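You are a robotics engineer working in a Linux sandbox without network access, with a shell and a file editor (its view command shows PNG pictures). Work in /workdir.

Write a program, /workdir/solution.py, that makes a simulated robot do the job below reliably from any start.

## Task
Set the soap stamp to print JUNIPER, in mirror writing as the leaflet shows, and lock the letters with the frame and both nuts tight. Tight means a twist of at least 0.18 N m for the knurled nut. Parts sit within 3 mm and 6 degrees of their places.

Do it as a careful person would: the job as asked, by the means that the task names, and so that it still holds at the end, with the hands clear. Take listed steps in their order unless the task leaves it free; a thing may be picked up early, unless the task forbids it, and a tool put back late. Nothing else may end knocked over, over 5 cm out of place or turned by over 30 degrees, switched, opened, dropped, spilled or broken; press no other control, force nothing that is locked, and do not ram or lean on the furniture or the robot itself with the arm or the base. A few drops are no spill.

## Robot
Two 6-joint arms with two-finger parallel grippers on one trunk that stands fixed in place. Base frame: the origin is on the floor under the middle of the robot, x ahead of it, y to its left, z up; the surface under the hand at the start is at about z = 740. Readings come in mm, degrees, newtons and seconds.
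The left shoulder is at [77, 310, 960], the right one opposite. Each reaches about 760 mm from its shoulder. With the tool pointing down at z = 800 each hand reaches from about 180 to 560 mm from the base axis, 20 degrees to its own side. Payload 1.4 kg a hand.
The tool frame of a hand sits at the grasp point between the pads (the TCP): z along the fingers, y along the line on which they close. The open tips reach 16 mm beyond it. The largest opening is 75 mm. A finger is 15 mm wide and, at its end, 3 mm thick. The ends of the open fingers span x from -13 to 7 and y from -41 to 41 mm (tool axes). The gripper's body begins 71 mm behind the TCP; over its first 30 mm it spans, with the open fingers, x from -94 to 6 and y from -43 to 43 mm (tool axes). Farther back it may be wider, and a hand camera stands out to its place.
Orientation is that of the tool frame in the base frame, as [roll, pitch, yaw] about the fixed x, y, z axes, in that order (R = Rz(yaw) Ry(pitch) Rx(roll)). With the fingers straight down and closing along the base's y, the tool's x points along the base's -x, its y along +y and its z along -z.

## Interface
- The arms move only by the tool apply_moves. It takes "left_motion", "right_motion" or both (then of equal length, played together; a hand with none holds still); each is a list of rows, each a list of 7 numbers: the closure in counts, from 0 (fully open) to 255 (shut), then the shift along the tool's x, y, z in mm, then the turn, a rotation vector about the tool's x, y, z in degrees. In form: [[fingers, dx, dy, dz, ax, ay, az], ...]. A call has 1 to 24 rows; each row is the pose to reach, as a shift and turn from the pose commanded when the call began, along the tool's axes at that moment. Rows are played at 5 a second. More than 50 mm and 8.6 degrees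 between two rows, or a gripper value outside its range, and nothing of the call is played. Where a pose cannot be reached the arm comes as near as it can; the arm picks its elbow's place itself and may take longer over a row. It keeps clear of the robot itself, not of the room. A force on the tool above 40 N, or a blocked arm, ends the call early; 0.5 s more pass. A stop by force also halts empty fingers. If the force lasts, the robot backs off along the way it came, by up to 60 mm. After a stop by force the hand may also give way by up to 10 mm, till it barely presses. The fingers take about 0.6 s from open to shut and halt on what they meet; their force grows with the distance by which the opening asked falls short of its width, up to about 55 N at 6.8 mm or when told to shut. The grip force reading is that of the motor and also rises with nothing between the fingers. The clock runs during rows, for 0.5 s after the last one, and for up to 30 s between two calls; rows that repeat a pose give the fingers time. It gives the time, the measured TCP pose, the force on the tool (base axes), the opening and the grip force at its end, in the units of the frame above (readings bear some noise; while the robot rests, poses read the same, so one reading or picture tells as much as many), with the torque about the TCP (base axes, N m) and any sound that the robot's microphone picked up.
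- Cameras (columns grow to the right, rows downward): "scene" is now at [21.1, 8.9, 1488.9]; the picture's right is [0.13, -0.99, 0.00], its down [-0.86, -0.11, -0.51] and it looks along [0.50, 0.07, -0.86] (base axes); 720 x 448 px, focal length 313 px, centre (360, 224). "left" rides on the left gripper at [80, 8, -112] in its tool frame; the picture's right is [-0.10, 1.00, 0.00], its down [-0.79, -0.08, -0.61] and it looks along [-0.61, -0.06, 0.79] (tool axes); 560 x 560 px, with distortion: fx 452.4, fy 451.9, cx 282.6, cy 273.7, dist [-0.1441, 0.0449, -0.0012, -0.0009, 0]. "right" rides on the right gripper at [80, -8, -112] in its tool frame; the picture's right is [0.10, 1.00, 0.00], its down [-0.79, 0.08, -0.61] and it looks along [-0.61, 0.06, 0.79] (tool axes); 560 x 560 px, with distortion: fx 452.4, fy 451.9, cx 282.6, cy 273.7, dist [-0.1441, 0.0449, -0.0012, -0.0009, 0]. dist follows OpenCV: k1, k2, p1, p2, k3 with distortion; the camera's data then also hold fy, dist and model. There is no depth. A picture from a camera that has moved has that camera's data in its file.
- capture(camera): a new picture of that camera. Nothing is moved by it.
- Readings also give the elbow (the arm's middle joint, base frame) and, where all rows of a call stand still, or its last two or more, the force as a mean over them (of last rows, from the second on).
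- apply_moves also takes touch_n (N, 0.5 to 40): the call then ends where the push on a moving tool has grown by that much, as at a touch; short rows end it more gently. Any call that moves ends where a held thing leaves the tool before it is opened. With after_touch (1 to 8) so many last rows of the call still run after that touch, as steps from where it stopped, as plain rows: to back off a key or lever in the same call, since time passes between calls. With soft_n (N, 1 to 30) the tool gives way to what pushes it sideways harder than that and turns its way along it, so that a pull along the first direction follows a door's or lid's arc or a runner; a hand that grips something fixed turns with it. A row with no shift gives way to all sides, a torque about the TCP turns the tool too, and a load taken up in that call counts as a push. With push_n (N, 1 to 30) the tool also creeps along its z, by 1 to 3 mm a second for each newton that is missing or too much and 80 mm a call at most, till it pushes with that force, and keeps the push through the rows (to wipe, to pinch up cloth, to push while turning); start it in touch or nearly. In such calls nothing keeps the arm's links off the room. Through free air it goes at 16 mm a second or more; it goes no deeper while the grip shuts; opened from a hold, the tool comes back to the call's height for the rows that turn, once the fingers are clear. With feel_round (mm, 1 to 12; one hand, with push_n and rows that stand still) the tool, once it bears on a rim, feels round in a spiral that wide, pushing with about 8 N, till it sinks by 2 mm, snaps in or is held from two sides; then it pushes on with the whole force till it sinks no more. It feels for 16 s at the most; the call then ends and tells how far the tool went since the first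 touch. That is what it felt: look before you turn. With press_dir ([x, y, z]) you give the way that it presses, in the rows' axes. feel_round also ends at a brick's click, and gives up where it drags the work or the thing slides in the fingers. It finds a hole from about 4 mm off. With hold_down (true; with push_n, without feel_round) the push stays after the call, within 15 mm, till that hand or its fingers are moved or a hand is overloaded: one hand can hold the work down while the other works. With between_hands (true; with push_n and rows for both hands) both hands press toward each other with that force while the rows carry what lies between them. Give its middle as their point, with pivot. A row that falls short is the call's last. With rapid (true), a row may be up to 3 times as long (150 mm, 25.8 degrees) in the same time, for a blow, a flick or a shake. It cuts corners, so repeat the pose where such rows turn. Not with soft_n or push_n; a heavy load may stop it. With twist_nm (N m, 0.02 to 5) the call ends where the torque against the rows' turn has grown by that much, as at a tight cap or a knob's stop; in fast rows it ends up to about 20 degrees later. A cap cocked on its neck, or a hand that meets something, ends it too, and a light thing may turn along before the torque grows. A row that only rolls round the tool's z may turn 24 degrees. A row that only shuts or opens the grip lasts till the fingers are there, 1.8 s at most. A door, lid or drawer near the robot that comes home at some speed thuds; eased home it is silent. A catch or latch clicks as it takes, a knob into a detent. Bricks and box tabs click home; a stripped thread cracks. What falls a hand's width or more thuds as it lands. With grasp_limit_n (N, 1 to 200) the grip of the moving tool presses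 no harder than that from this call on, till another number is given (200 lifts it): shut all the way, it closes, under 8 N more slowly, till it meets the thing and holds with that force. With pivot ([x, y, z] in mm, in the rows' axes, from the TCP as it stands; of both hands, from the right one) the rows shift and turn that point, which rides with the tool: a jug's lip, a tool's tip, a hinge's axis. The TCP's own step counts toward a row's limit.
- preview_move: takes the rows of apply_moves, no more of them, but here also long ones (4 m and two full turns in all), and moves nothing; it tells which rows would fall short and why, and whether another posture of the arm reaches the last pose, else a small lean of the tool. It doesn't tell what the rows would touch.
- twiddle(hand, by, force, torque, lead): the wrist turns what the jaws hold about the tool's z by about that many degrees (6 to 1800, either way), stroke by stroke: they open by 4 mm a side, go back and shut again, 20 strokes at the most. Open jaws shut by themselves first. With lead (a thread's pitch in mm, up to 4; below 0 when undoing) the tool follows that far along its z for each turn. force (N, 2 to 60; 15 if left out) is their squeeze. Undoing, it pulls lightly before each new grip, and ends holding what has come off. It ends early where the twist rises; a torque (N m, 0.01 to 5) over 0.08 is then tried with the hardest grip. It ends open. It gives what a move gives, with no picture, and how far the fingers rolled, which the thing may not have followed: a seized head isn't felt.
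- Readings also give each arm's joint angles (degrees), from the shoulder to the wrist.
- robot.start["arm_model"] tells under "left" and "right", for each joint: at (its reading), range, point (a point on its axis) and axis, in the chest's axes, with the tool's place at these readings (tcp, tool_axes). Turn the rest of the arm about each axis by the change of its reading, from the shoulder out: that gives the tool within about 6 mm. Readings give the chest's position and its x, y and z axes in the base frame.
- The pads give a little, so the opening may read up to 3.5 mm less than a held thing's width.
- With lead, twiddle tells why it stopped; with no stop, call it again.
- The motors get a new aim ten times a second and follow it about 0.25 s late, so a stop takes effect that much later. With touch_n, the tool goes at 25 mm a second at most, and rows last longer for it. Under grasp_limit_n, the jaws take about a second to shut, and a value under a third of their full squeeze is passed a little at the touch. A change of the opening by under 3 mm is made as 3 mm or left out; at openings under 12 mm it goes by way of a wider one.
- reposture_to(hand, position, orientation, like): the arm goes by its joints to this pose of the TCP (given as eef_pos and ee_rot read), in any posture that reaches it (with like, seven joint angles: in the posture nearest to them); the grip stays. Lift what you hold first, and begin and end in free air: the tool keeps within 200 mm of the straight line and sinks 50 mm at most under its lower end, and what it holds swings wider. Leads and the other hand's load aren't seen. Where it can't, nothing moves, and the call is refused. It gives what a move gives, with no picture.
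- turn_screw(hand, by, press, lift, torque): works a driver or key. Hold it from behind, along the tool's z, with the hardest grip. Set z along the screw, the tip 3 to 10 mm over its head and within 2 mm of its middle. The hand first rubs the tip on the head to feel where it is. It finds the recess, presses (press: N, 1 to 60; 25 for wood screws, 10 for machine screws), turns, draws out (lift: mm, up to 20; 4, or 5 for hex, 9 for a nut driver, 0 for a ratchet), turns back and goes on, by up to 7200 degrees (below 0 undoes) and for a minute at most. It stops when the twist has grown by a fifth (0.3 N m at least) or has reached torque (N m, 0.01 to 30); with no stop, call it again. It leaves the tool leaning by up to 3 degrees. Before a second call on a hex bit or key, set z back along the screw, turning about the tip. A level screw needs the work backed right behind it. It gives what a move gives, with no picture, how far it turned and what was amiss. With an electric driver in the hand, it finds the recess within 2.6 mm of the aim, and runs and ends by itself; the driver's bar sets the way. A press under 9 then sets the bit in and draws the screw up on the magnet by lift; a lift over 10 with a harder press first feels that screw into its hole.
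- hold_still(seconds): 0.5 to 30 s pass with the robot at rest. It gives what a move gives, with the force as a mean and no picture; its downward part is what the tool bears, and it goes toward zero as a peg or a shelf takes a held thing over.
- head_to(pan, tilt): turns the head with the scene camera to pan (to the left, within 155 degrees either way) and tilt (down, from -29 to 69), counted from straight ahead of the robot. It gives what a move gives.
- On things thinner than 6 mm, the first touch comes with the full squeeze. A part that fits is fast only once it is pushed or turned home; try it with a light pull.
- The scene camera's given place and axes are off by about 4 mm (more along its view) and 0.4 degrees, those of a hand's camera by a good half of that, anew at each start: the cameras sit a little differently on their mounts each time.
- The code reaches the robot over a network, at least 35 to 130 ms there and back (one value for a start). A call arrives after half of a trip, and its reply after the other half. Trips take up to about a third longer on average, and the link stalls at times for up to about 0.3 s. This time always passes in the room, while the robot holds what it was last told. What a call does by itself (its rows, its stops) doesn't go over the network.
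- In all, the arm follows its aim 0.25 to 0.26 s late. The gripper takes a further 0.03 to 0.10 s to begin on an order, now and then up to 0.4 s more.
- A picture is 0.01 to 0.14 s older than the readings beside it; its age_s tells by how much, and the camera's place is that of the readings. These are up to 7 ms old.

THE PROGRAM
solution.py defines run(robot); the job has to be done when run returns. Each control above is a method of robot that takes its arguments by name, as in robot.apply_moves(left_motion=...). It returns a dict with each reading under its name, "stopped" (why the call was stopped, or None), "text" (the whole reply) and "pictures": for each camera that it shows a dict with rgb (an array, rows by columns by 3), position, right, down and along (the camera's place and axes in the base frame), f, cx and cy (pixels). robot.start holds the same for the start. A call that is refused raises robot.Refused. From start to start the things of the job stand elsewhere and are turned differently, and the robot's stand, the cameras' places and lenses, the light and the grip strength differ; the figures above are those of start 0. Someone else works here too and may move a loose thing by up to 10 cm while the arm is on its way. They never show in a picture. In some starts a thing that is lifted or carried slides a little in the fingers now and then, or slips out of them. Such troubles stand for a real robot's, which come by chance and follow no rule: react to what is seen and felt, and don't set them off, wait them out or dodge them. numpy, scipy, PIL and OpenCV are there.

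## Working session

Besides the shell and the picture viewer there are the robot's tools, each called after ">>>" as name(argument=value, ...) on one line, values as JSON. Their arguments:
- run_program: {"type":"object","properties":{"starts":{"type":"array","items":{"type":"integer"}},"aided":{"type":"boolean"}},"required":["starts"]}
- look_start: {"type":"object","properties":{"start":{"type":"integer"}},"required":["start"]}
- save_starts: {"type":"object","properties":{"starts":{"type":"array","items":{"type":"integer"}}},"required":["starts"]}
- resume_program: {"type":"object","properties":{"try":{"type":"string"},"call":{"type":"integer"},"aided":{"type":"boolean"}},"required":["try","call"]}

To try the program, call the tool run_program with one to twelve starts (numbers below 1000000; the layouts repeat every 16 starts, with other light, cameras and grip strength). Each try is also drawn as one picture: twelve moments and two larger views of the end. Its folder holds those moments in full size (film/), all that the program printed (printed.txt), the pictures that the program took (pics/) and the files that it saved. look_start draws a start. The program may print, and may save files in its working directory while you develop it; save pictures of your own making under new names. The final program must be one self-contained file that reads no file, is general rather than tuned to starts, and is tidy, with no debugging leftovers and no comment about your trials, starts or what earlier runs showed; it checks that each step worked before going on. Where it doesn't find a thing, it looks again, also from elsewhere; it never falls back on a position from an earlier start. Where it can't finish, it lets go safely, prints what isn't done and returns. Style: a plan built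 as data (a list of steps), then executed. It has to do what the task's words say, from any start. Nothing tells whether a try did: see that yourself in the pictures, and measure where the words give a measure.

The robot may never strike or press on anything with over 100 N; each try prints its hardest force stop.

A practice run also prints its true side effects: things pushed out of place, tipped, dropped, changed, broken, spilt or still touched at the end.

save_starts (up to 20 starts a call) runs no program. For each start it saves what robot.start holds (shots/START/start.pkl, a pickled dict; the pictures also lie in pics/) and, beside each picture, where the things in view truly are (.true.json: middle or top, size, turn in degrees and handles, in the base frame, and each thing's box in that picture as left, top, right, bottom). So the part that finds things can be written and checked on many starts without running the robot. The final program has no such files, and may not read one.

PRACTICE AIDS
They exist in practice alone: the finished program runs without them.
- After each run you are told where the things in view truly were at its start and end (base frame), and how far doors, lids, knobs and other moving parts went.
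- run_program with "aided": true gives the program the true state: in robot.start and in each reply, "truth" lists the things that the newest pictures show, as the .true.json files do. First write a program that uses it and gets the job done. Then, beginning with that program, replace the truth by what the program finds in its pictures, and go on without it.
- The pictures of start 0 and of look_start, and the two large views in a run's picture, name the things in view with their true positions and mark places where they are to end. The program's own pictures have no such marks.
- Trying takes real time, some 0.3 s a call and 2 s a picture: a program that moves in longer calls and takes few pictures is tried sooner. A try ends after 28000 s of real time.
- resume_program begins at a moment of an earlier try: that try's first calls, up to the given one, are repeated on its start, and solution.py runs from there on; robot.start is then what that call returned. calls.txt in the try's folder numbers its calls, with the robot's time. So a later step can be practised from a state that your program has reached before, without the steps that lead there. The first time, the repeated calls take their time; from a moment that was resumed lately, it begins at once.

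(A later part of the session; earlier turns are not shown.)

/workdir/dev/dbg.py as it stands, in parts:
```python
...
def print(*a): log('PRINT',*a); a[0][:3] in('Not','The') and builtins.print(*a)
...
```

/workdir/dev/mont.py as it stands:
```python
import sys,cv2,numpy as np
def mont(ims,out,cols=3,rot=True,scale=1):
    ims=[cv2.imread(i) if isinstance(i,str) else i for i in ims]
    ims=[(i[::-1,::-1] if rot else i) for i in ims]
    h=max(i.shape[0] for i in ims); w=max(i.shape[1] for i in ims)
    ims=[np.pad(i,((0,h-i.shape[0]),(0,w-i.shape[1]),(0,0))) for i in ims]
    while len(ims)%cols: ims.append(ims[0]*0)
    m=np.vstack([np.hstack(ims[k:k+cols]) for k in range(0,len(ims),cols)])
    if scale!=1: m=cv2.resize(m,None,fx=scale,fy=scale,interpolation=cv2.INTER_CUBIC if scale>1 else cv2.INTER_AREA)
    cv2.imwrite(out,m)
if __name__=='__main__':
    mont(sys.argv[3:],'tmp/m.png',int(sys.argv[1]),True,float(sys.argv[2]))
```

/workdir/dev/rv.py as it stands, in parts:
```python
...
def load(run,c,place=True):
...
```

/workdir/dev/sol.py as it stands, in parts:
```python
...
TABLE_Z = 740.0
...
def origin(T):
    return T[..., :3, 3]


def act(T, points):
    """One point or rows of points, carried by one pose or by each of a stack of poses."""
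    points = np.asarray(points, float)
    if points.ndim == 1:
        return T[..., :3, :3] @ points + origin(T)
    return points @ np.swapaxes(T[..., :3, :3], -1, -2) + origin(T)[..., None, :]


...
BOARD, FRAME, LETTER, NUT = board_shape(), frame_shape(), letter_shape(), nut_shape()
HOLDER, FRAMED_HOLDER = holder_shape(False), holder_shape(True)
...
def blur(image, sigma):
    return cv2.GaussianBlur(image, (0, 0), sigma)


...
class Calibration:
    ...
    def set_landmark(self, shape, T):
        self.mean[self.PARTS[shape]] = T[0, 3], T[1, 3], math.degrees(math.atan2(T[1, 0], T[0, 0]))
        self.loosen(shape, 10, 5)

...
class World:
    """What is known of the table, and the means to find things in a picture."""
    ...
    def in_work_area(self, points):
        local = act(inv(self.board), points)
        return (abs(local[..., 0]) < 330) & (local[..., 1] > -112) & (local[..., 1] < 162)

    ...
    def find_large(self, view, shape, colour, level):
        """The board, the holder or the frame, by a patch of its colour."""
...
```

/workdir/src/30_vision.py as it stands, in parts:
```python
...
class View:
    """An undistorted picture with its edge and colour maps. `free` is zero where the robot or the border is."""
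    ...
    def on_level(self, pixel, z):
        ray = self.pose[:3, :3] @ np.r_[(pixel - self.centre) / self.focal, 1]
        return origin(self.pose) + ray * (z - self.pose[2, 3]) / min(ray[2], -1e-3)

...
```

```bash
cd /workdir && ls runs/031_start441/pics | head -8; cat > dev/t441.py <<'E'
from rv import *
import json,sol
f='/workdir/runs/031_start441/pics/003_scene.png'
pic=json.load(open(f[:-4]+'.json')); pic['rgb']=cv2.imread(f)[:,:,::-1].copy(); v=View(pic); w=World()
m=w.find_large(v,BOARD,'wood',TABLE_Z); w.calibration.set_landmark(BOARD,m.pose); print(origin(m.pose))
view=v
patch = view.colours['red'] * view.free - view.colours['brass'] > .4
count, labels, stats, centres = cv2.connectedComponentsWithStats(patch.astype(np.uint8), connectivity=4)
spot=HOLDER.paints['red'][:,:3].mean(0)
for l in range(1,count):
    place=view.on_level(centres[l],TABLE_Z+spot[2]); area = stats[l, cv2.CC_STAT_AREA] * (norm(place - origin(view.pose)) / view.focal) ** 2
    if area>30: print(centres[l],place,area,act(inv(w.board),place),w.in_work_area(place))
im=np.hstack([pic['rgb'][:,:,::-1],cv2.cvtColor((np.clip(view.colours['red'],0,1)*255).astype(np.uint8),cv2.COLOR_GRAY2BGR)])
cv2.imwrite('../tmp/m.png',im)
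E
cd dev && python3 t441.py; cat ../src/30_vision.py
```

```text
000_left.json
000_left.png
000_right.json
000_right.png
000_scene.json
000_scene.png
003_scene.json
003_scene.png
[512.3   42.75 739.7 ]
[32.41 33.63] [2271.91 3009.66  759.4 ] 71440.97826705425 [-2964.25  1764.07    19.4 ] False
[242.78 174.46] [847.82 678.57 759.4 ] 2128883.273206613 [-635.32  336.48   19.4 ] False
[127.22  26.39] [2514.43 2383.11  759.4 ] 34756.402485907885 [-2337.34  2005.65    19.4 ] False
[135.  23.] [2601.22 2374.67  759.4 ] 177.6156135259721 [-2328.77  2092.43    19.4 ] False
[152.33  23.67] [2601.75 2219.56  759.4 ] 503.32628025076986 [-2173.66  2092.72    19.4 ] False
[156.62  28.41] [2495.98 2113.81  759.4 ] 5698.122807655806 [-2068.07  1986.79    19.4 ] False
[168.5  23. ] [2633.15 2094.95  759.4 ] 325.1757813041732 [-2049.    2123.94    19.4 ] False
[365.17  23.33] [2812.17  451.51  759.4 ] 709.0503836668072 [-405.29 2300.49   19.4 ] False
[466.66  57.9 ] [2178.87 -340.24  759.4 ] 125556.67836791523 [ 385.5  1665.99   19.4 ] False
[475.67  25.62] [2858.5  -463.68  759.4 ] 2931.923625237388 [ 509.97 2345.43   19.4 ] False
[656.   23.5] [ 3084.29 -1969.56   759.4 ] 767.9605789928597 [2016.18 2568.96   19.4 ] False
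[652.  25.] [ 3040.24 -1918.15   759.4 ] 185.47736455038788 [1964.71 2524.99   19.4 ] False
[655.  26.] [ 3016.65 -1930.83   759.4 ] 184.18916525983033 [1977.35 2501.37   19.4 ] False
[48.67 28.33] [2398.23 2985.21  759.4 ] 627.107618680639 [-2939.62  1890.36    19.4 ] False
[121.  28.] [2472.25 2407.45  759.4 ] 170.78360513690072 [-2361.75  1963.51    19.4 ] False
[651.33  29.67] [ 2919.34 -1858.68   759.4 ] 2068.883306384662 [1905.06 2404.18   19.4 ] False
[105.5  29. ] [2435.81 2515.71  759.4 ] 351.4254023035935 [-2470.06  1927.24    19.4 ] False
[182.  29.] [2505.93 1901.58  759.4 ] 142.88186923001757 [-1855.83  1996.42    19.4 ] False
[346.  30.] [2632.97  580.59  759.4 ] 319.6767190493907 [-534.64 2121.48   19.4 ] False
[103.4   32.95] [2349.2  2467.16  759.4 ] 3333.163058578346 [-2421.64  1840.55    19.4 ] False
[118.  30.] [2425.34 2399.24  759.4 ] 167.0754416937898 [-2353.6   1916.59    19.4 ] False
[646.  30.] [ 2906.17 -1812.41   759.4 ] 168.97506141465976 [1858.76 2391.08   19.4 ] False
[95.67 31.67] [2369.28 2549.08  759.4 ] 520.9789836747286 [-2503.53  1860.76    19.4 ] False
[180.52  33.86] [2398.88 1852.22  759.4 ] 2794.9357076598512 [-1806.62  1889.31    19.4 ] False
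[49.23 41.81] [2127.81 2733.33  759.4 ] 11884.03369553825 [-2688.14  1619.56    19.4 ] False
[112.  32.] [2376.92 2414.86  759.4 ] 164.91949059968823 [-2369.3   1868.19    19.4 ] False
[126.97  35.11] [2325.41 2250.65  759.4 ] 5434.865952496387 [-2205.16  1816.43    19.4 ] False
[148.95  33.86] [2370.69 2097.88  759.4 ] 3183.09313425658 [-2052.33  1861.49    19.4 ] False
[648.55  33.64] [ 2820.08 -1793.51   759.4 ] 1773.5231369420223 [1839.74 2305.01   19.4 ] False
[119.78  34.22] [2337.33 2319.57  759.4 ] 1404.8938058361687 [-2274.07  1828.46    19.4 ] False
[115.57  34.86] [2320.55 2342.56  759.4 ] 1095.570393297182 [-2297.08  1811.71    19.4 ] False
[136.  34.] [2356.34 2196.76  759.4 ] 149.63798941843618 [-2151.23  1847.28    19.4 ] False
[164.5  34. ] [2381.64 1975.1   759.4 ] 276.94633437252395 [-1929.53  1872.25    19.4 ] False
[644.  34.] [ 2807.42 -1754.34   759.4 ] 158.30516491558973 [1800.54 2292.42   19.4 ] False
[98.5  36.33] [2275.64 2451.22  759.4 ] 1930.7297563310897 [-2405.81  1766.97    19.4 ] False
[153.  35.] [2350.65 2051.09  759.4 ] 140.6951590159368 [-2005.57  1841.38    19.4 ] False
[139.8   38.07] [2277.07 2110.99  759.4 ] 2092.0192970640187 [-2065.58  1767.88    19.4 ] False
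[118.  37.] [2279.34 2291.91  759.4 ] 150.6503064451853 [-2246.49  1770.43    19.4 ] False
[145.67  37.33] [2296.77 2076.22  759.4 ] 416.0682434073238 [-2030.78  1787.53    19.4 ] False
[183.22  38.67] [2302.69 1774.75  759.4 ] 1106.839812187251 [-1729.3   1792.99    19.4 ] False
[643.    37.71] [ 2720.78 -1709.46   759.4 ] 1046.7391299112169 [1755.54 2205.84   19.4 ] False
[647.  37.] [ 2740.45 -1747.     759.4 ] 152.8283153668891 [1793.11 2225.46   19.4 ] False
[114.33  38.67] [2243.24 2295.4   759.4 ] 445.8861360486934 [-2250.04  1734.34    19.4 ] False
[178.  38.] [2311.48 1822.01  759.4 ] 125.89402617375511 [-1776.55  1801.86    19.4 ] False
[105.  39.] [2228.71 2360.96  759.4 ] 151.9668347720898 [-2315.62  1719.9     19.4 ] False
[162.67  39.78] [2263.1  1916.49  759.4 ] 1149.6924285247258 [-1871.1   1753.62    19.4 ] False
[111.33  40.67] [2202.07 2289.05  759.4 ] 437.12992684437523 [-2243.75  1693.15    19.4 ] False
[136.  40.] [2235.94 2113.72  759.4 ] 137.07667437609297 [-2068.37  1726.76    19.4 ] False
[180.11  42.22] [2230.78 1758.1   759.4 ] 1059.1861114661262 [-1712.76  1721.07    19.4 ] False
[150.3  44.6] [2161.27 1949.67  759.4 ] 1233.2952782739935 [-1904.43  1651.84    19.4 ] False
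[171.   41.5] [2236.88 1833.82  759.4 ] 487.31071658656884 [-1788.47  1727.27    19.4 ] False
[645.  41.] [ 2649.79 -1692.92   759.4 ] 143.49729630626658 [1738.89 2134.88   19.4 ] False
[140.67  42.67] [2189.11 2044.27  759.4 ] 390.68229436810293 [-1998.99  1679.82    19.4 ] False
[347.  42.] [2376.17  524.2   759.4 ] 88.00438867662783 [-478.64 1864.6    19.4 ] False
[639.43  46.8 ] [ 2523.57 -1599.7    759.4 ] 4557.5626381834945 [1645.48 2008.8    19.4 ] False
[63.  43.5] [2108.44 2604.01  759.4 ] 323.0666952697121 [-2558.85  1600.      19.4 ] False
[104.5  43.5] [2143.23 2299.28  759.4 ] 571.3930762343874 [-2254.07  1634.33    19.4 ] False
[109.25  43.25] [2151.82 2267.9   759.4 ] 565.4735467717732 [-2222.68  1642.87    19.4 ] False
[127.67  43.67] [2159.57 2126.98  759.4 ] 399.731448363789 [-2081.75  1650.41    19.4 ] False
[154.33  43.33] [2188.12 1935.37  759.4 ] 372.4920198370833 [-1890.09  1678.67    19.4 ] False
[174.83  44.17] [2189.74 1775.45  759.4 ] 696.2593788736648 [-1730.17  1680.05    19.4 ] False
[347.   44.5] [2327.04  514.97  759.4 ] 169.39069619958187 [-469.48 1815.45   19.4 ] False
[636.67  44.67] [ 2564.99 -1598.17   759.4 ] 399.1463461567395 [1644.01 2050.22   19.4 ] False
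[126.  46.] [2115.66 2108.82  759.4 ] 388.79810539228015 [-2063.65  1606.47    19.4 ] False
[133.27  46.64] [2110.25 2048.24  759.4 ] 1383.7549684522528 [-2003.07  1600.97    19.4 ] False
[57.6 47.2] [2038.13 2585.05  759.4 ] 780.8312034373448 [-2540.    1529.65    19.4 ] False
[112.56  47.67] [2074.99 2183.97  759.4 ] 1185.5680177072536 [-2138.86  1565.92    19.4 ] False
[138.5  46.5] [2117.   2012.22  759.4 ] 496.64482567150515 [-1967.05  1607.66    19.4 ] False
[186.  46.] [2165.23 1674.63  759.4 ] 109.76103730171995 [-1629.39  1655.39    19.4 ] False
[23.92 50.58] [1953.27 2771.04  759.4 ] 1984.011136420695 [-2726.12  1445.08    19.4 ] False
[68.8 48.2] [2029.96 2489.61  759.4 ] 744.971754927995 [-2444.57  1521.35    19.4 ] False
[192.33  47.67] [2140.27 1612.19  759.4 ] 316.3319657128661 [-1566.98  1630.34    19.4 ] False
[156.  48.] [2104.63 1868.81  759.4 ] 115.7343699295606 [-1823.66  1595.08    19.4 ] False
[172.  48.] [2117.7  1754.35  759.4 ] 110.749378931777 [-1709.18  1607.97    19.4 ] False
[179.17  50.21] [2084.71 1680.46  759.4 ] 2527.963580624934 [-1635.34  1574.87    19.4 ] False
[117.  49.] [2055.36 2134.94  759.4 ] 127.68225762513202 [-2089.87  1546.21    19.4 ] False
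[124.6  50.2] [2040.84 2066.02  759.4 ] 614.2708697250177 [-2020.97  1531.59    19.4 ] False
[152.33  49.33] [2078.23 1879.85  759.4 ] 344.3750316489505 [-1834.74  1568.7     19.4 ] False
[116.  50.] [2037.33 2129.31  759.4 ] 126.33641210295946 [-2084.26  1528.17    19.4 ] False
[119.92  51.75] [2010.79 2079.92  759.4 ] 1463.7757885255774 [-2034.91  1501.56    19.4 ] False
[633.  50.] [ 2454.77 -1527.16   759.4 ] 122.33088613645957 [1572.84 1940.11   19.4 ] False
[30.43 52.14] [1932.82 2700.41  759.4 ] 2224.374017662768 [-2655.51  1424.52    19.4 ] False
[65.67 51.33] [1974.34 2465.84  759.4 ] 432.9137689237667 [-2420.89  1465.69    19.4 ] False
[156.55  52.73] [2023.58 1812.88  759.4 ] 1191.1855397783302 [-1767.85  1513.95    19.4 ] False
[58. 52.] [1957.16 2509.85  759.4 ] 146.4141284735901 [-2464.92  1448.58    19.4 ] False
[93. 53.] [1968.56 2251.87  759.4 ] 129.9980244417146 [-2206.92  1459.59    19.4 ] False
[176.  53.] [2034.46 1674.68  759.4 ] 102.22166453393295 [-1629.63  1524.62    19.4 ] False
[67.29 55.43] [1909.   2396.81  759.4 ] 953.1891427739052 [-2351.95  1400.25    19.4 ] False
[136.  54.] [1986.15 1941.43  759.4 ] 112.91392756243695 [-1896.45  1476.71    19.4 ] False
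[128.5  55. ] [1963.9  1981.72  759.4 ] 227.79503714026976 [-1936.78  1454.52    19.4 ] False
[177.   55.5] [1993.77 1643.34  759.4 ] 197.06614462939112 [-1598.35  1483.88    19.4 ] False
[184.5  55.5] [1999.65 1591.9   759.4 ] 386.2063835600234 [-1546.9   1489.68    19.4 ] False
[173.  56.] [1982.49 1665.9   759.4 ] 98.95096808502268 [-1620.93  1472.64    19.4 ] False
[630.81  59.  ] [ 2286.22 -1443.5    759.4 ] 2265.1446947995933 [1488.92 1771.68   19.4 ] False
[101.  57.] [1910.41 2146.02  759.4 ] 120.45165548766067 [-2101.16  1401.27    19.4 ] False
[122.83  58.92] [1897.26 1975.73  759.4 ] 1320.48649855745 [-1930.89  1387.87    19.4 ] False
[348.   58.5] [2077.2   461.14  759.4 ] 137.71631022870176 [-416.03 1565.53   19.4 ] False
[627.  59.] [ 2283.29 -1417.86   759.4 ] 106.65368266040146 [1463.28 1768.79   19.4 ] False
[130.38  61.88] [1857.71 1893.04  759.4 ] 828.583693286853 [-1848.26  1348.2     19.4 ] False
[345.91  63.  ] [2002.93  461.42  759.4 ] 711.7192439382453 [-416.42 1491.26   19.4 ] False
[626.  60.] [ 2265.01 -1404.14   759.4 ] 104.96843218990594 [1449.53 1750.53   19.4 ] False
[174.   62.6] [1879.69 1597.4   759.4 ] 1356.175068971711 [-1552.59  1369.73    19.4 ] False
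[625.   62.4] [ 2222.97 -1381.05   759.4 ] 507.3759008747736 [1426.37 1708.52   19.4 ] False
[149.16  65.74] [1814.54 1730.89  759.4 ] 1771.990100664669 [-1686.18  1304.79    19.4 ] False
[127.86  65.29] [1805.3  1873.85  759.4 ] 699.5828231060109 [-1829.15  1295.76    19.4 ] False
[155.33  64.67] [1834.81 1700.86  759.4 ] 278.5489696514434 [-1656.11  1325.01    19.4 ] False
[624.59  68.9 ] [ 2116.02 -1336.03   759.4 ] 2708.266488344857 [1381.2  1601.65   19.4 ] False
[167.5  65. ] [1838.96 1618.41  759.4 ] 178.54014624014542 [-1573.65  1329.03    19.4 ] False
[448.  65.] [2047.7  -209.99  759.4 ] 64.99921987770907 [ 255.05 1535.02   19.4 ] False
[629.  65.] [ 2182.39 -1389.82   759.4 ] 99.3595770681037 [1435.08 1667.94   19.4 ] False
[154.  66.] [1814.3  1696.98  759.4 ] 91.64129889211263 [-1652.26  1304.49    19.4 ] False
[339.5  67. ] [1936.45  491.01  759.4 ] 122.98838808965036 [-446.11 1424.83   19.4 ] False
[35.33 68.67] [1689.41 2431.29  759.4 ] 382.9551546157401 [-2386.76  1180.71    19.4 ] False
[144.5  68.5] [1771.48 1734.66  759.4 ] 365.3102364264517 [-1690.01  1261.73    19.4 ] False
[349.   68.5] [1920.93  425.6   759.4 ] 119.70781784785227 [-380.72 1409.2    19.4 ] False
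[617.4   78.91] [ 1959.83 -1232.43   759.4 ] 3803.41881612311 [1277.36 1445.61   19.4 ] False
[475.69  77.46] [1881.79 -373.17  759.4 ] 746.4259444256999 [ 417.98 1368.87   19.4 ] False
[350.  76.] [1814.03  399.7   759.4 ] 54.089022966626366 [-354.99 1302.26   19.4 ] False
[344.  78.] [1782.48  431.37  759.4 ] 52.89312166024156 [-386.7  1270.76   19.4 ] False
[363.33  85.87] [1692.91  297.78  759.4 ] 10218.243840944757 [-253.24 1181.     19.4 ] False
[350.  80.] [1759.82  389.88  759.4 ] 153.98842436904192 [-345.25 1248.04   19.4 ] False
[359.5  79. ] [1779.76  334.6   759.4 ] 103.50400631897581 [-289.93 1267.9    19.4 ] False
[364.  79.] [1782.88  307.26  759.4 ] 51.66660435689228 [-262.6  1270.98   19.4 ] False
[471.  81.] [1829.69 -340.4   759.4 ] 54.4338263266778 [ 385.14 1316.82   19.4 ] False
[474.   83.5] [1798.23 -355.46  759.4 ] 106.03768287646135 [ 400.14 1285.33   19.4 ] False
[611.  83.] [ 1898.06 -1172.33   759.4 ] 75.63048583341961 [1217.16 1383.93   19.4 ] False
[472.  85.] [1777.15 -341.89  759.4 ] 155.55418694792507 [ 386.55 1264.27   19.4 ] False
[351.  85.] [1695.62  372.23  759.4 ] 48.10889721741856 [-327.7  1183.82   19.4 ] False
[455.   86.5] [1746.33 -240.61  759.4 ] 99.03906275429753 [ 285.22 1233.6    19.4 ] False
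[444.  88.] [1719.92 -175.66  759.4 ] 47.874998416470355 [ 220.24 1207.3    19.4 ] False
[611.  88.] [ 1830.87 -1147.49   759.4 ] 71.3883778172926 [1192.22 1316.78   19.4 ] False
[456.44  90.11] [1701.76 -246.71  759.4 ] 427.12165828380034 [ 291.25 1189.02   19.4 ] False
[610.  89.] [ 1817.15 -1136.87   759.4 ] 70.36217303031562 [1181.58 1303.07   19.4 ] False
[609.   90.5] [ 1797.12 -1123.99   759.4 ] 137.9254122913884 [1168.68 1283.07   19.4 ] False
[612.  90.] [ 1805.52 -1143.64   759.4 ] 70.00165595160232 [1188.34 1291.44   19.4 ] False
[611.   91.5] [ 1785.67 -1130.78   759.4 ] 137.23008236160828 [1175.45 1271.61   19.4 ] False
[607.  93.] [ 1764.15 -1101.03   759.4 ] 66.63775347247858 [1145.67 1250.13   19.4 ] False
[610.  93.] [ 1766.09 -1118.09   759.4 ] 67.26263006402931 [1162.73 1252.05   19.4 ] False
[604.68  97.26] [ 1710.31 -1069.17   759.4 ] 1199.0285283408973 [1113.73 1196.34   19.4 ] False
[608.   96.5] [ 1721.65 -1091.03   759.4 ] 128.60302062713066 [1135.6  1207.64   19.4 ] False
[406.  97.] [1586.8    39.33  759.4 ] 41.3937993944059 [   5.04 1074.5    19.4 ] False
[411.18  97.64] [1582.8    10.05  759.4 ] 453.276523139082 [  34.31 1070.45   19.4 ] False
[432.    98.75] [1583.28 -105.89  759.4 ] 331.27498568741953 [ 150.25 1070.75   19.4 ] False
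[601.29 103.29] [ 1637.49 -1025.5    759.4 ] 994.2859836026752 [1069.95 1123.58   19.4 ] False
[420. 101.] [1550.37  -40.06  759.4 ] 39.850570237537966 [  84.38 1037.94   19.4 ] False
[424.5 103. ] [1531.07  -65.12  759.4 ] 78.16123080918463 [ 109.41 1018.61   19.4 ] False
[597. 105.] [1615.52 -995.58  759.4 ] 56.66175189981333 [1039.99 1101.66   19.4 ] False
[213.67 107.33] [1355.98 1059.53  759.4 ] 142.43179858909886 [-1015.51   845.21    19.4 ] False
[598. 108.] [1582.87 -989.53  759.4 ] 55.06521310343418 [1033.89 1069.02   19.4 ] False
[468.67 109.67] [1486.72 -299.73  759.4 ] 115.49364732540874 [343.95 973.91  19.4 ] False
[183.31 110.85] [1303.12 1201.92  759.4 ] 650.1094476832167 [-1157.98   792.56    19.4 ] False
[217. 111.] [1321.85 1024.    759.4 ] 45.21005633516716 [-980.03  811.03   19.4 ] False
[598. 111.] [1550.45 -978.38  759.4 ] 53.368422348337326 [1022.69 1036.61   19.4 ] False
[469.75 112.75] [1455.52 -302.9   759.4 ] 149.0871990757292 [347.08 942.7   19.4 ] False
[594.5 112. ] [1537.73 -956.41  759.4 ] 104.47012808428379 [1000.7  1023.93   19.4 ] False
[597. 112.] [1539.22 -969.49  759.4 ] 52.65150445652342 [1013.79 1025.4    19.4 ] False
[596. 114.] [1517.64 -957.13  759.4 ] 154.2478287891255 [1001.39 1003.84   19.4 ] False
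[461.6 116.9] [1409.15 -257.77  759.4 ] 350.96396168199027 [301.87 896.4   19.4 ] False
< truncated lines 168-1043 >
... = {'brass': brass * ramp((r - b) / (r + 20), .1, .22), 'red': red, 'wood': warm, 'bare': 1 - warm,
                        'blue': ramp((b - np.maximum(r, g)) / (b + 20), .07, .15),
                        'grey': 1 - ramp(abs(r - b) / (np.maximum(r, b) + 20), .15, .3),
                        'ink': ramp((around - r) / (around + 10), .15, .5)}
        light = (r + 2 * g + b) / 4
        self.colours.update(plain=1 - self.colours['ink'], warmth=(r - b) / (r + 20),
                            bright=ramp(light / np.float32(white[1]), .65, .9))
        channels, level = cv2.merge([light, 2.2 * yellow, .4 * (r - b)]), blur(light, 5)[..., None] + 40
        self.gx = cv2.Sobel(channels, -1, 1, 0, scale=1 / 8) / level
        self.gy = cv2.Sobel(channels, -1, 0, 1, scale=1 / 8) / level
        xx, yy, xy = (np.einsum('ijk,ijk->ij', p, q) for p, q in [(self.gx,) * 2, (self.gy,) * 2, (self.gx, self.gy)])
        self.grain = [(xx - yy) / (xx + yy + .04 ** 2), 2 * xy / (xx + yy + .04 ** 2)]

    def pixels(self, points):
        """Pixels of points given in the camera's frame."""
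        return points[..., :2] / np.maximum(points[..., 2:], 20) * self.focal + self.centre

    def project(self, points):
        return self.pixels(act(inv(self.pose), points))

    def on_level(self, pixel, z):
        ray = self.pose[:3, :3] @ np.r_[(pixel - self.centre) / self.focal, 1]
        return origin(self.pose) + ray * (z - self.pose[2, 3]) / min(ray[2], -1e-3)

    def shows(self, points):
        return sample(self.free, self.project(points)) > 0

    def covered(self, free, points, grow=2):
        """The mask `free` without the hull of the points."""
        hull = cv2.convexHull(self.project(points).clip(-2000, 3000).round().astype(np.int32))
        free = cv2.fillConvexPoly(free.copy(), hull, 0)
        return cv2.polylines(free, [hull], True, 0, 2 * grow)

    def pieces(self, points, extents):
        """Pixel, unit normal and apparent length in mm of edge pieces given in the camera's frame."""
        pixels = self.pixels(points)
        along = (self.pixels(points + .01 * extents) - pixels) * 100
        return pixels, unit(along)[:, ::-1] * (-1, 1), norm(along, axis=1) * points[:, 2] / self.focal

    def edge_offsets(self, free, pixels, normals, width, patches=()):
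        """For each model point: how far along its normal the picture's edge lies, and how sure that is.

        A patch is a map and the camera-frame corners of a convex body within which the map is high. Where there are
        patches, only their borders count from afar, as they cannot be taken for other edges.
        """
        steps = np.arange(-round(max(3, 2.5 * width)), round(max(3, 2.5 * width)) + 1.)
        lines = pixels[:, None] + steps[:, None] * normals[:, None]
        band = [lines + aside * normals[:, None, ::-1] * (1, -1) for aside in (-2, 0, 2)]
        slope = sum(sample(self.gx, at) * normals[:, None, :1] + sample(self.gy, at) * normals[:, None, 1:] for at in band)
        strength = sharp = norm(slope, axis=2) / 3 * (not patches or width < 2)
        for image, corners in patches:
            sides = ConvexHull(self.pixels(corners), qhull_options='QJ').equations
            beyond = pixels @ sides[:, :2].T + sides[:, 2]
            outward, gap = (sides[beyond.argmax(1), :2] * normals).sum(1)[:, None], abs(beyond.max(1))[:, None]
            fall = np.maximum(1e-9, -outward * np.gradient(sum(sample(image, at) for at in band), axis=1) / 3)
            strength = np.where((gap < .7) & (abs(outward) > .95), sharp * ramp(fall, 0, .01) if width < 2 else .4 * fall,
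                                strength * (gap > 3 * outward ** 8))
        strength *= sample(free, lines)
        a, b, c = strength[:, :-2], strength[:, 1:-1], strength[:, 2:]
        peak = (b > a) & (b >= c) & (a > 0) & (c > 0)
        offsets = steps[1:-1] + .5 * (a - c) / np.minimum(a - 2 * b + c, -1e-9) * peak
        weights = peak * b * b / (b * b + .025 ** 2) * np.exp(-offsets ** 2 / 2 / width ** 2)
        if width < 2 or patches:
            weights = weights * (weights == weights.max(1, keepdims=True))
        total = weights.sum(1)
        return (weights * offsets).sum(1) / (total + 1e-9), np.minimum(total, 1)

    def patches(self, shape, seen):
        return [(self.colours[colour], act(seen, corners)) for colour, corners in shape.patches]


def grain_votes(view, which, pixels, normals, weights):
    """Votes that count for a pose where the picture's lines run across these normals."""
    return [(view.grain[0], which, pixels, weights * (normals[:, 0] ** 2 - normals[:, 1] ** 2), 0),
            (view.grain[1], which, pixels, weights * 2 * normals[:, 0] * normals[:, 1], 0)]


def paint_votes(view, shape, seen):
    """For each paint its votes: a map, pose indices, pixels, weights, and the map's value that counts for nothing."""
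    votes = {}
    for paint, spots in shape.paints.items():
        facing = unit(origin(inv(seen)) - shape.middle) @ spots[:, 3:].T / 4
        which, index = np.nonzero(facing > .05)
        points, weights = act(seen, spots[:, :3])[which, index], facing[which, index]
        if paint == 'grey':  # bright steel looks grey only where it does not mirror the table
            normals, rays = np.einsum('nij,nj->ni', seen[which, :3, :3], unit(spots[index, 3:])), unit(points)
            mirrored = rays - 2 * normals * (rays * normals).sum(1, keepdims=True)
            weights = weights * ramp(mirrored @ view.pose[2, :3], -.2, .1).clip(.2)
        if paint == 'ribs':
            votes[paint] = grain_votes(view, which, *view.pieces(points, seen[which, :3, 2])[:2], weights)
        else:
            neutral = {'ink': .25, 'grey': .7, 'plain': .85, 'brass': .4}.get(paint, .5)
            votes[paint] = [(view.colours[paint], which, view.pixels(points), weights, neutral)]
    return votes


def search(view, free, shape, seen, reach, keep=1, anchor=None):
    """Slides each camera-frame pose of a stack across the picture by up to `reach` mm; gives the best few."""
    middle = act(seen[0], shape.middle if anchor is None else anchor)
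    scale = view.focal / max(middle[2], 100)
    cell = max(1, round(scale * .7))
    steps = math.ceil(reach * scale / cell)
    pieces, which = shape.outline(origin(inv(seen)))
    turned = np.einsum('nij,nkj->kni', seen[which, :3, :3], pieces.reshape(-1, 2, 3))
    pixels, normals, lengths = view.pieces(turned[0] + origin(seen)[which], turned[1])
    layers = sum(paint_votes(view, shape, seen).values(), grain_votes(view, which, pixels, normals, lengths))
    layers.append((np.zeros_like(view.grain[0]), which, pixels, lengths, .2))
    size = np.array(free.shape[::-1])
    low = np.clip(pixels.min(0) - (steps + 8) * cell, 0, size - cell).astype(int)
    count = np.maximum(1, (np.minimum(pixels.max(0) + (steps + 8) * cell, size).astype(int) - low) // cell)
    part = np.s_[low[1]:low[1] + count[1] * cell, low[0]:low[0] + count[0] * cell]
    span = 2 * steps + 1
    scores = np.zeros((len(seen), span * span), np.float32)
    for image, rows, pixels, weights, neutral in layers:
        small = cv2.resize((image[part] - neutral) * free[part], tuple(count), interpolation=cv2.INTER_AREA)
        windows = sliding_window_view(np.pad(blur(small, .7), 2 * steps), (span, span))
        cells = np.floor((pixels + .5 - low) / cell).astype(int) + steps
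        inside = ((cells >= 0) & (cells < count + 2 * steps)).all(1)
        if not inside.any():
            continue
        used, columns = np.unique(cells[inside] @ (1, windows.shape[1]), return_inverse=True)
        votes = sparse.coo_matrix((weights[inside], (rows[inside], columns)), (len(seen), len(used)), np.float32)
        down, across = np.divmod(used, windows.shape[1])
        for top in range(0, span, 6):  # in bands, to save memory
            scores[:, top * span:(top + 6) * span] += votes @ windows[down, across, top:top + 6].reshape(len(used), -1)
    moves = grid(range(-steps, steps + 1), range(-steps, steps + 1))[:, ::-1] * cell
    scores -= (norm(moves, axis=1) / (steps * cell)) ** 2
    return [shift(*moves[scores[index].argmax()] / scale) @ seen[index] for index in np.argsort(-scores.max(1))[:keep]]


def fit(view, free, shape, place, mean, spread, widths, hint=None):
    """Refines the numbers x, known as mean and covariance, so that the shape at place(x) lies on the picture's edges.

    place(x) is a camera-frame pose; `hint` is such a pose to start from.
    """
    x = mean.copy()
    first = place(x)
    back = inv(first)
    chain = np.zeros((6, len(x)))
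    for k, step in enumerate(np.eye(len(x)) * 1e-3):
        change = (back @ place(x + step) - np.eye(4)) * 1e3
        chain[:, k] = np.r_[origin(change), np.degrees([change[2, 1], change[0, 2], change[1, 0]])]
    gain = spread
    for turn_number, width in enumerate(([0, 0] if hint is not None else []) + list(widths)):
        seen = place(x)
        if turn_number % 3 == 0:
            pieces = shape.outline(origin(inv(seen))[None])[0]
        points = act(seen, pieces[:, :3])
        pixels, normals, lengths = view.pieces(points, pieces[:, 3:] @ seen[:3, :3].T)
        if width:
            offsets, weights = view.edge_offsets(free, pixels, normals, width, view.patches(shape, seen))
        else:
            wanted = view.pixels(act(hint, pieces[:, :3]))
            offsets, weights = ((wanted - pixels) * normals).sum(1), sample(free, wanted) * .3
        weights = weights * (points[:, 2] > 40) * np.minimum(1, lengths / 2) / max(1, width) ** 2 * .5
        depth = np.maximum(points[:, 2:], 40)
        slope = np.c_[normals, -(normals * points[:, :2] / depth).sum(1)] * view.focal / depth @ seen[:3, :3]
        J = np.c_[slope, np.radians(np.cross(pieces[:, :3], slope))] @ chain
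        information = J.T @ (J * weights[:, None])
        gain = np.linalg.solve(np.eye(len(x)) + spread @ information, spread)
        x = mean + gain @ (J.T @ (weights * offsets) + information @ (x - mean))
    return x, (gain + gain.T) / 2


@dataclass
class Match:
    """How well a shape at a pose agrees with a picture."""
    pose: np.ndarray
    score: float
    edges: float
    shown: float
    colours: dict


def judge(view, free, shape, T):
    seen = inv(view.pose) @ T
    pieces = shape.outline(origin(inv(seen))[None])[0]
    pixels, normals, lengths = view.pieces(act(seen, pieces[:, :3]), pieces[:, 3:] @ seen[:3, :3].T)
    apart, scale = pixels[:, None] - pixels, view.focal / max(100, seen[2, 3])
    across = (apart * normals).sum(2)
    overlap = np.exp(-(across / 1.6) ** 2 - ((apart ** 2).sum(2) - across ** 2) / (shape.spacing * scale) ** 2)
    lengths = abs(lengths)
    lengths /= np.maximum(1, (overlap * (normals @ normals.T) ** 4) @ lengths / (math.sqrt(math.pi) * shape.spacing))
    shown = sample(free, pixels) * lengths
    cosine, sine = (sample(image, pixels) for image in view.grain)
    aligned = (cosine * (normals[:, 0] ** 2 - normals[:, 1] ** 2) + sine * 2 * normals[:, 0] * normals[:, 1])
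    support = view.edge_offsets(free, pixels, normals, 1.2)[1] * ramp(aligned / (np.hypot(cosine, sine) + 1e-6), 0, .8)
    score, colours = shown @ (support - .15), {}
    for paint, layers in paint_votes(view, shape, seen[None]).items():
        for image, _, at, weights, neutral in layers:
            weights, values = weights * sample(free, at), sample(image, at)
            score += weights @ (values - neutral)
            colours[paint] = weights @ values / (weights.sum() + 1e-6)
    return Match(T, score, shown @ support / (shown.sum() + 1e-6), shown.sum() / (lengths.sum() + 1e-6), colours)


def refine(view, free, shape, T, spreads, axes=np.eye(4)):
    """Fits one part near T; `spreads` tell how far it may shift along and turn about the given axes."""
    pivot = pose(axes[:3, :3], act(T, shape.middle))
    to_camera, rest = inv(view.pose) @ pivot, inv(pivot) @ T
    x, _ = fit(view, free, shape, lambda x: to_camera @ twist(x) @ rest, np.zeros(6), np.diag(np.square(spreads)),
               [2.5, 2, 1.8, 1.5, 1.2, 1, 1])
    return judge(view, free, shape, pivot @ twist(x) @ rest)


def ink_evidence(view, free, T, plays, lowest):
    """Evidence by letter, by facing (as posed or turned round) and by shift in pixels, from the ink above a height."""
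    seen = inv(view.pose) @ T
    corners = view.pixels(act(seen, grid([-5, 5], [-9, 9], [8, 25])))
    low, high = np.floor(corners.min(0)).astype(int) - 4, np.ceil(corners.max(0)).astype(int) + 5
    evidence = np.zeros((len(ALPHABET), 2, len(plays)))
    if (low < 0).any() or (high >= free.shape[::-1]).any():
        return evidence
    part, size = np.s_[low[1]:high[1], low[0]:high[0]], (high - low)[::-1]
    hull = cv2.convexHull((view.pixels(act(seen, grid([-5, 5], [-9, 9], [lowest, 25]))) - low).round().astype(np.int32))
    region = cv2.fillConvexPoly(np.zeros(size, np.uint8), hull, 1) * free[part] > 0
    if region.sum() < 100:
        return evidence
    found = sample(view.colours['ink'], np.argwhere(region)[:, ::-1] + low + plays[:, None])
    found -= found.mean(1, keepdims=True)
    scale, contrast = view.focal / seen[2, 3], (found ** 2).sum(1)
    for column, facing in enumerate([seen, seen @ turn('z', 180)]):
        eye = origin(inv(facing))[None]
        for row, points in enumerate(INK):
            dots = (view.pixels(act(facing, points[~BLANK_LETTER.hides(points[None], eye)[0]])) - low + .5) * 2
            drawn = np.zeros(size * 2, np.float32)
            drawn[tuple(dots.astype(int).T[::-1])] = 1
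            drawn = cv2.morphologyEx(drawn, cv2.MORPH_CLOSE, np.ones((3, 3), np.uint8))
            drawn = blur(cv2.resize(drawn, None, fx=.5, fy=.5, interpolation=cv2.INTER_AREA), .8)[region]
            agreement = found @ unit(drawn - drawn.mean()) / np.sqrt(contrast + 3 * scale ** 2)
            evidence[row, column] = -np.log(1 - np.maximum(0, agreement) ** 2)
    return evidence * np.minimum(1, contrast / 60)


def read_letter(view, free, T):
    return ink_evidence(view, free, T, .75 * grid(range(-2, 3), range(-2, 3)), 8).max(2)


def glyph_offset(view, T, char):
    """How far along the block's x and y this raised letter is seen from its place, and whether it is clearly read."""
    tops = grid(np.arange(-6, 6.1, .4), np.arange(-3.2, 3.3, .4), [25])
    evidence = ink_evidence(view, view.free, T, view.project(act(T, tops)) - view.project(act(T, (0, 0, 25))), 21.7)
    own = evidence[ALPHABET.index(char), :1 + (char in REVERSIBLE)].max(0)
    return tops[own.argmax(), :2], own.max() >= max(.6, evidence.max())Traceback (most recent call last):
  File "/workdir/dev/t441.py", line 13, in <module>
    im=np.hstack([pic['rgb'][:,:,::-1],cv2.cvtColor((np.clip(view.colours['red'],0,1)*255).astype(np.uint8),cv2.COLOR_GRAY2BGR)])
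    return _nx.concatenate(arrs, 1, dtype=dtype, casting=casting)
           ~~~~~~~~~~~~~~~^^^^^^^^^^^^^^^^^^^^^^^^^^^^^^^^^^^^^^^
ValueError: all the input array dimensions except for the concatenation axis must match exactly, but along dimension 0, the array at index 0 has size 448 and the array at index 1 has size 488
```

View /workdir/tmp/m.png

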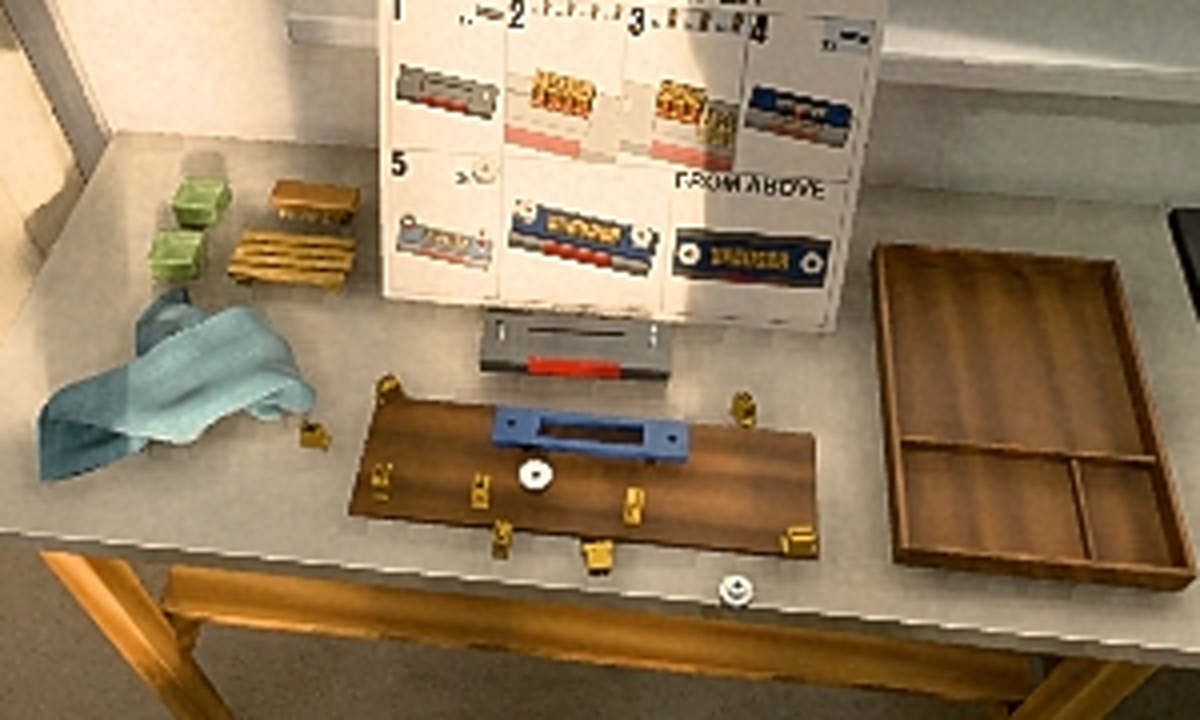

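```bash
cd /workdir && sed -n 1,45p src/30_vision.py; cat > dev/t441.py <<'E'
from rv import *
import json,sol
f='/workdir/runs/031_start441/pics/003_scene.png'
pic=json.load(open(f[:-4]+'.json')); pic['rgb']=cv2.imread(f)[:,:,::-1].copy(); v=View(pic); w=World()
im=np.hstack([v.rgb[:,:,::-1],cv2.cvtColor((np.clip(v.colours['red'],0,1)*255).astype(np.uint8),cv2.COLOR_GRAY2BGR)])
cv2.imwrite('../tmp/m.png',im)
E
cd dev && python3 t441.py
```

```text
# ------------------------------------------------------------------------------------------------------ vision

def ramp(x, low, high):
    return np.clip((x - low) / (high - low), 0, 1)


def blur(image, sigma):
    return cv2.GaussianBlur(image, (0, 0), sigma)


def sample(image, pixels):
    flat = pixels.reshape(-1, pixels.shape[-2] if pixels.ndim > 2 else 1, 2).astype(np.float32)
    values = cv2.remap(image, flat, None, cv2.INTER_LINEAR) if flat.size else np.zeros(0)
    return values.reshape(pixels.shape[:-1] + image.shape[2:])


class View:
    """An undistorted picture with its edge and colour maps. `free` is zero where the robot or the border is."""

    def __init__(self, picture):
        height, width = picture['rgb'].shape[:2]
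        pad = 20
        self.focal, self.centre = picture['f'], np.array([picture['cx'], picture['cy']]) + pad
        lens = np.array([[self.focal, 0, picture['cx']], [0, picture.get('fy', self.focal), picture['cy']], [0, 0, 1]])
        ideal = np.array([[self.focal, 0, self.centre[0]], [0, self.focal, self.centre[1]], [0, 0, 1]])
        u, v = cv2.initUndistortRectifyMap(lens, np.array(picture.get('dist', np.zeros(5))), None, ideal,
                                           (width + 2 * pad, height + 2 * pad), cv2.CV_32FC1)
        self.rgb = cv2.remap(picture['rgb'], u, v, cv2.INTER_CUBIC, borderMode=cv2.BORDER_REPLICATE)
        self.free = ((u > 2) & (u < width - 3) & (v > 2) & (v < height - 3)).astype(np.uint8)
        axes = Rotation.from_matrix(np.transpose([picture['right'], picture['down'], picture['along']]))
        self.pose = pose(axes.as_matrix(), picture['position'])

        rgb = blur(self.rgb.astype(np.float32), .7)
        some = rgb[:440:3, ::3].reshape(-1, 3)
        pale = np.vstack([some[(some.min(1) > .6 * some.max(1)) & (some.max(1) < 250)], (128, 128, 128)])
        white = np.median(pale[pale[:, 1] >= np.median(pale[:, 1])], 0)
        r, g, b = cv2.split(rgb * (white[1] / white).astype(np.float32))
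        warm = ramp((r - b) / (r + 20), .2, .35)
        hue = ((g - b) / np.maximum(r - b, 1))[warm == 1]
        wood_hue = min(.58, np.percentile(np.r_[hue[hue > .35], .53], 30) + .02)
        yellow = g - wood_hue * r - (1 - wood_hue) * b
        brass, red = ramp(yellow / (abs(r - b) + 40), .025, .075), ramp(np.minimum(-yellow, r - b) / (r + 20), .04, .08)
        around = cv2.morphologyEx(r, cv2.MORPH_CLOSE, np.ones((15, 15), np.uint8))
        self.colours = {'brass': brass * ramp((r - b) / (r + 20), .1, .22), 'red': red, 'wood': warm, 'bare': 1 - warm,
                        'blue': ramp((b - np.maximum(r, g)) / (b + 20), .07, .15),
```

View /workdir/tmp/m.png

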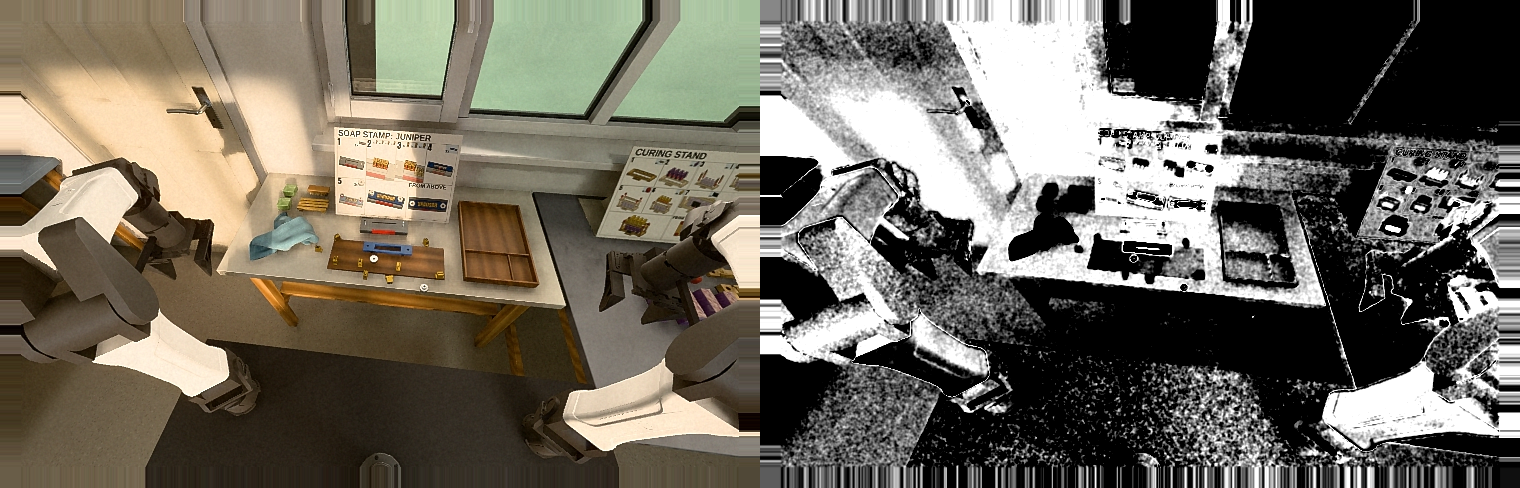

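```bash
cd /workdir && ls shots | tr '\n' ' '; cat > dev/t_white.py <<'E'
from rv import *
import json
def whites(f):
    pic=json.load(open(f[:-4]+'.json')); rgb=blur(cv2.imread(f)[:,:,::-1].astype(np.float32),.7)
    R=np.transpose([pic['right'],pic['down'],pic['along']]); o=np.array(pic['position'])
    vv,uu=np.mgrid[:min(420,rgb.shape[0]):3,:rgb.shape[1]:3]
    rays=np.stack([(uu-pic['cx'])/pic['f'],(vv-pic['cy'])/pic['f'],np.ones(uu.shape)],-1)@R.T
    P=o+rays*((740-o[2])/np.minimum(rays[...,2:],-1e-3))
    some=rgb[vv,uu]; out=[]
    for m in [np.ones(uu.shape,bool),(abs(P[...,0]-540)<170)&(abs(P[...,1])<400)]:
        s=some[m]; pale=np.vstack([s[(s.min(1)>.6*s.max(1))&(s.max(1)<250)],(128,128,128)])
        wh=np.median(pale[pale[:,1]>=np.median(pale[:,1])],0); out.append(np.r_[wh[0]/wh[1],wh[2]/wh[1],wh[1],len(pale)])
    return out
if __name__=='__main__':
    seen={}
    for f in sorted(glob.glob('/workdir/runs/*/pics/003_scene.png')): seen[int(f.split('start')[1].split('/')[0])]=f
    for st,f in sorted(seen.items()):
        a,b=whites(f)
        if abs(a[:2]-b[:2]).max()>.04: print(st,a,b)
    print('hands')
    for r in sorted(glob.glob('/workdir/runs/03[01]_*')):
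        fs=[f for f in sorted(glob.glob(r+'/pics/*.png')) if 'scene' not in f and '/000_' not in f][::4]
        W=np.array([whites(f) for f in fs])
        if len(W): print(r[-12:],len(W),'maxdiff',abs(W[:,0,:2]-W[:,1,:2]).max(0),'p90',np.percentile(abs(W[:,0,:2]-W[:,1,:2]),90,axis=0),'sd old',W[:,0,:2].std(0),'new',W[:,1,:2].std(0),'lvl',np.percentile(W[:,1,2]/W[:,0,2],[0,50,100]),'n',W[:,1,3].min())
E
cd dev && python3 t_white.py
```

```text
0 1 10 1003 11 12 13 14 15 16 17 2 25 3 4 41 5 5012 6 7 8 9 9 [    1.07     0.85   170.71 23710.  ] [   1.12    0.81  167.26 1818.  ]
13 [    1.08     0.89   172.36 27929.  ] [   1.1     0.84  211.05 1777.  ]
59 [    1.       0.88   196.75 29603.  ] [   1.04    0.89  210.13 2617.  ]
163 [    0.98     0.92   206.9  30439.  ] [   1.05    0.88  159.89 1726.  ]
165 [    1.       0.87   204.39 29905.  ] [   1.07    0.89  198.3  2171.  ]
171 [    1.08     0.85   181.61 26266.  ] [   1.14    0.81  172.64 2152.  ]
400 [    1.05     0.9    167.5  27290.  ] [   1.09    0.84  170.55 1790.  ]
403 [    1.07     0.91   169.21 29376.  ] [   1.09    0.87  213.14 1645.  ]
420 [    1.04     0.9    182.97 26407.  ] [   1.07    0.84  147.26 1520.  ]
425 [    1.04     0.93   169.52 29356.  ] [   1.05    0.88  211.01 2444.  ]
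426 [    1.1      0.88   182.45 23545.  ] [   1.16    0.82  195.5  1252.  ]
429 [    0.98     0.9    205.57 29941.  ] [   1.03    0.86  162.29 1577.  ]
441 [    0.93     0.81   183.62 21016.  ] [   1.11    0.83  161.52 1132.  ]
hands
030_start400 26 maxdiff [0.1  0.04] p90 [0.01 0.01] sd old [0.02 0.02] new [0.02 0.03] lvl [0.69 1.   1.04] n 1076.0
030_start401 1 maxdiff [0. 0.] p90 [0. 0.] sd old [0. 0.] new [0. 0.] lvl [0.99 0.99 0.99] n 10289.0
030_start402 1 maxdiff [0.   0.01] p90 [0.   0.01] sd old [0. 0.] new [0. 0.] lvl [0.96 0.96 0.96] n 8288.0
030_start403 28 maxdiff [0.02 0.09] p90 [0.   0.01] sd old [0.01 0.02] new [0.01 0.02] lvl [1.   1.01 1.27] n 3223.0
030_start405 24 maxdiff [0.04 0.15] p90 [0.01 0.03] sd old [0.04 0.03] new [0.04 0.04] lvl [0.72 1.01 1.15] n 1566.0
030_start406 21 maxdiff [0.01 0.02] p90 [0.   0.01] sd old [0.01 0.01] new [0.01 0.01] lvl [0.78 1.   1.  ] n 2328.0
030_start407 26 maxdiff [0.13 0.22] p90 [0.01 0.02] sd old [0.07 0.07] new [0.07 0.07] lvl [0.38 0.99 1.01] n 4.0
030_start409 38 maxdiff [0.03 0.09] p90 [0.02 0.04] sd old [0.02 0.02] new [0.02 0.02] lvl [0.81 0.96 1.13] n 2752.0
030_start411 20 maxdiff [0.02 0.06] p90 [0.01 0.01] sd old [0.01 0.01] new [0.01 0.02] lvl [0.52 1.   1.01] n 707.0
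030_start412 27 maxdiff [0.03 0.02] p90 [0.02 0.02] sd old [0.01 0.02] new [0.01 0.02] lvl [0.7  1.   1.07] n 1215.0
030_start413 37 maxdiff [0.04 0.09] p90 [0.02 0.02] sd old [0.02 0.03] new [0.02 0.04] lvl [0.89 1.   1.13] n 443.0
030_start415 2 maxdiff [0.01 0.01] p90 [0.01 0.01] sd old [0.01 0.02] new [0.02 0.01] lvl [0.86 0.91 0.95] n 7580.0
031_start401 24 maxdiff [0.01 0.02] p90 [0. 0.] sd old [0.01 0.01] new [0.01 0.01] lvl [0.89 0.99 1.01] n 3466.0
031_start402 25 maxdiff [0.15 0.23] p90 [0.02 0.02] sd old [0.01 0.01] new [0.03 0.04] lvl [0.63 1.   1.03] n 2335.0
031_start415 28 maxdiff [0.05 0.08] p90 [0.   0.01] sd old [0.01 0.01] new [0.01 0.02] lvl [0.38 1.   1.02] n 1054.0
031_start419 27 maxdiff [0.01 0.03] p90 [0.   0.01] sd old [0.01 0.01] new [0.01 0.01] lvl [0.87 1.   1.03] n 2527.0
031_start420 26 maxdiff [0.03 0.1 ] p90 [0.01 0.01] sd old [0.02 0.01] new [0.02 0.02] lvl [0.67 1.   1.03] n 3595.0
031_start424 23 maxdiff [0.06 0.07] p90 [0.02 0.02] sd old [0.03 0.02] new [0.02 0.02] lvl [0.83 1.   1.05] n 159.0
031_start425 42 maxdiff [0.02 0.07] p90 [0.01 0.02] sd old [0.01 0.03] new [0.01 0.02] lvl [0.9  1.01 1.22] n 2962.0
031_start426 22 maxdiff [0.04 0.06] p90 [0.02 0.03] sd old [0.01 0.02] new [0.02 0.02] lvl [0.77 1.02 1.25] n 931.0
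031_start428 30 maxdiff [0.18 0.15] p90 [0.02 0.03] sd old [0.03 0.02] new [0.05 0.04] lvl [0.33 1.01 1.08] n 1.0
031_start429 30 maxdiff [0.04 0.05] p90 [0.02 0.01] sd old [0.03 0.03] new [0.03 0.02] lvl [0.81 1.   1.04] n 2114.0
031_start430 23 maxdiff [0.06 0.14] p90 [0.01 0.01] sd old [0.01 0.02] new [0.01 0.04] lvl [0.84 0.99 1.02] n 2233.0
031_start441 68 maxdiff [0.02 0.04] p90 [0.01 0.02] sd old [0.01 0.01] new [0.01 0.01] lvl [0.95 1.01 1.09] n 3725.0
```

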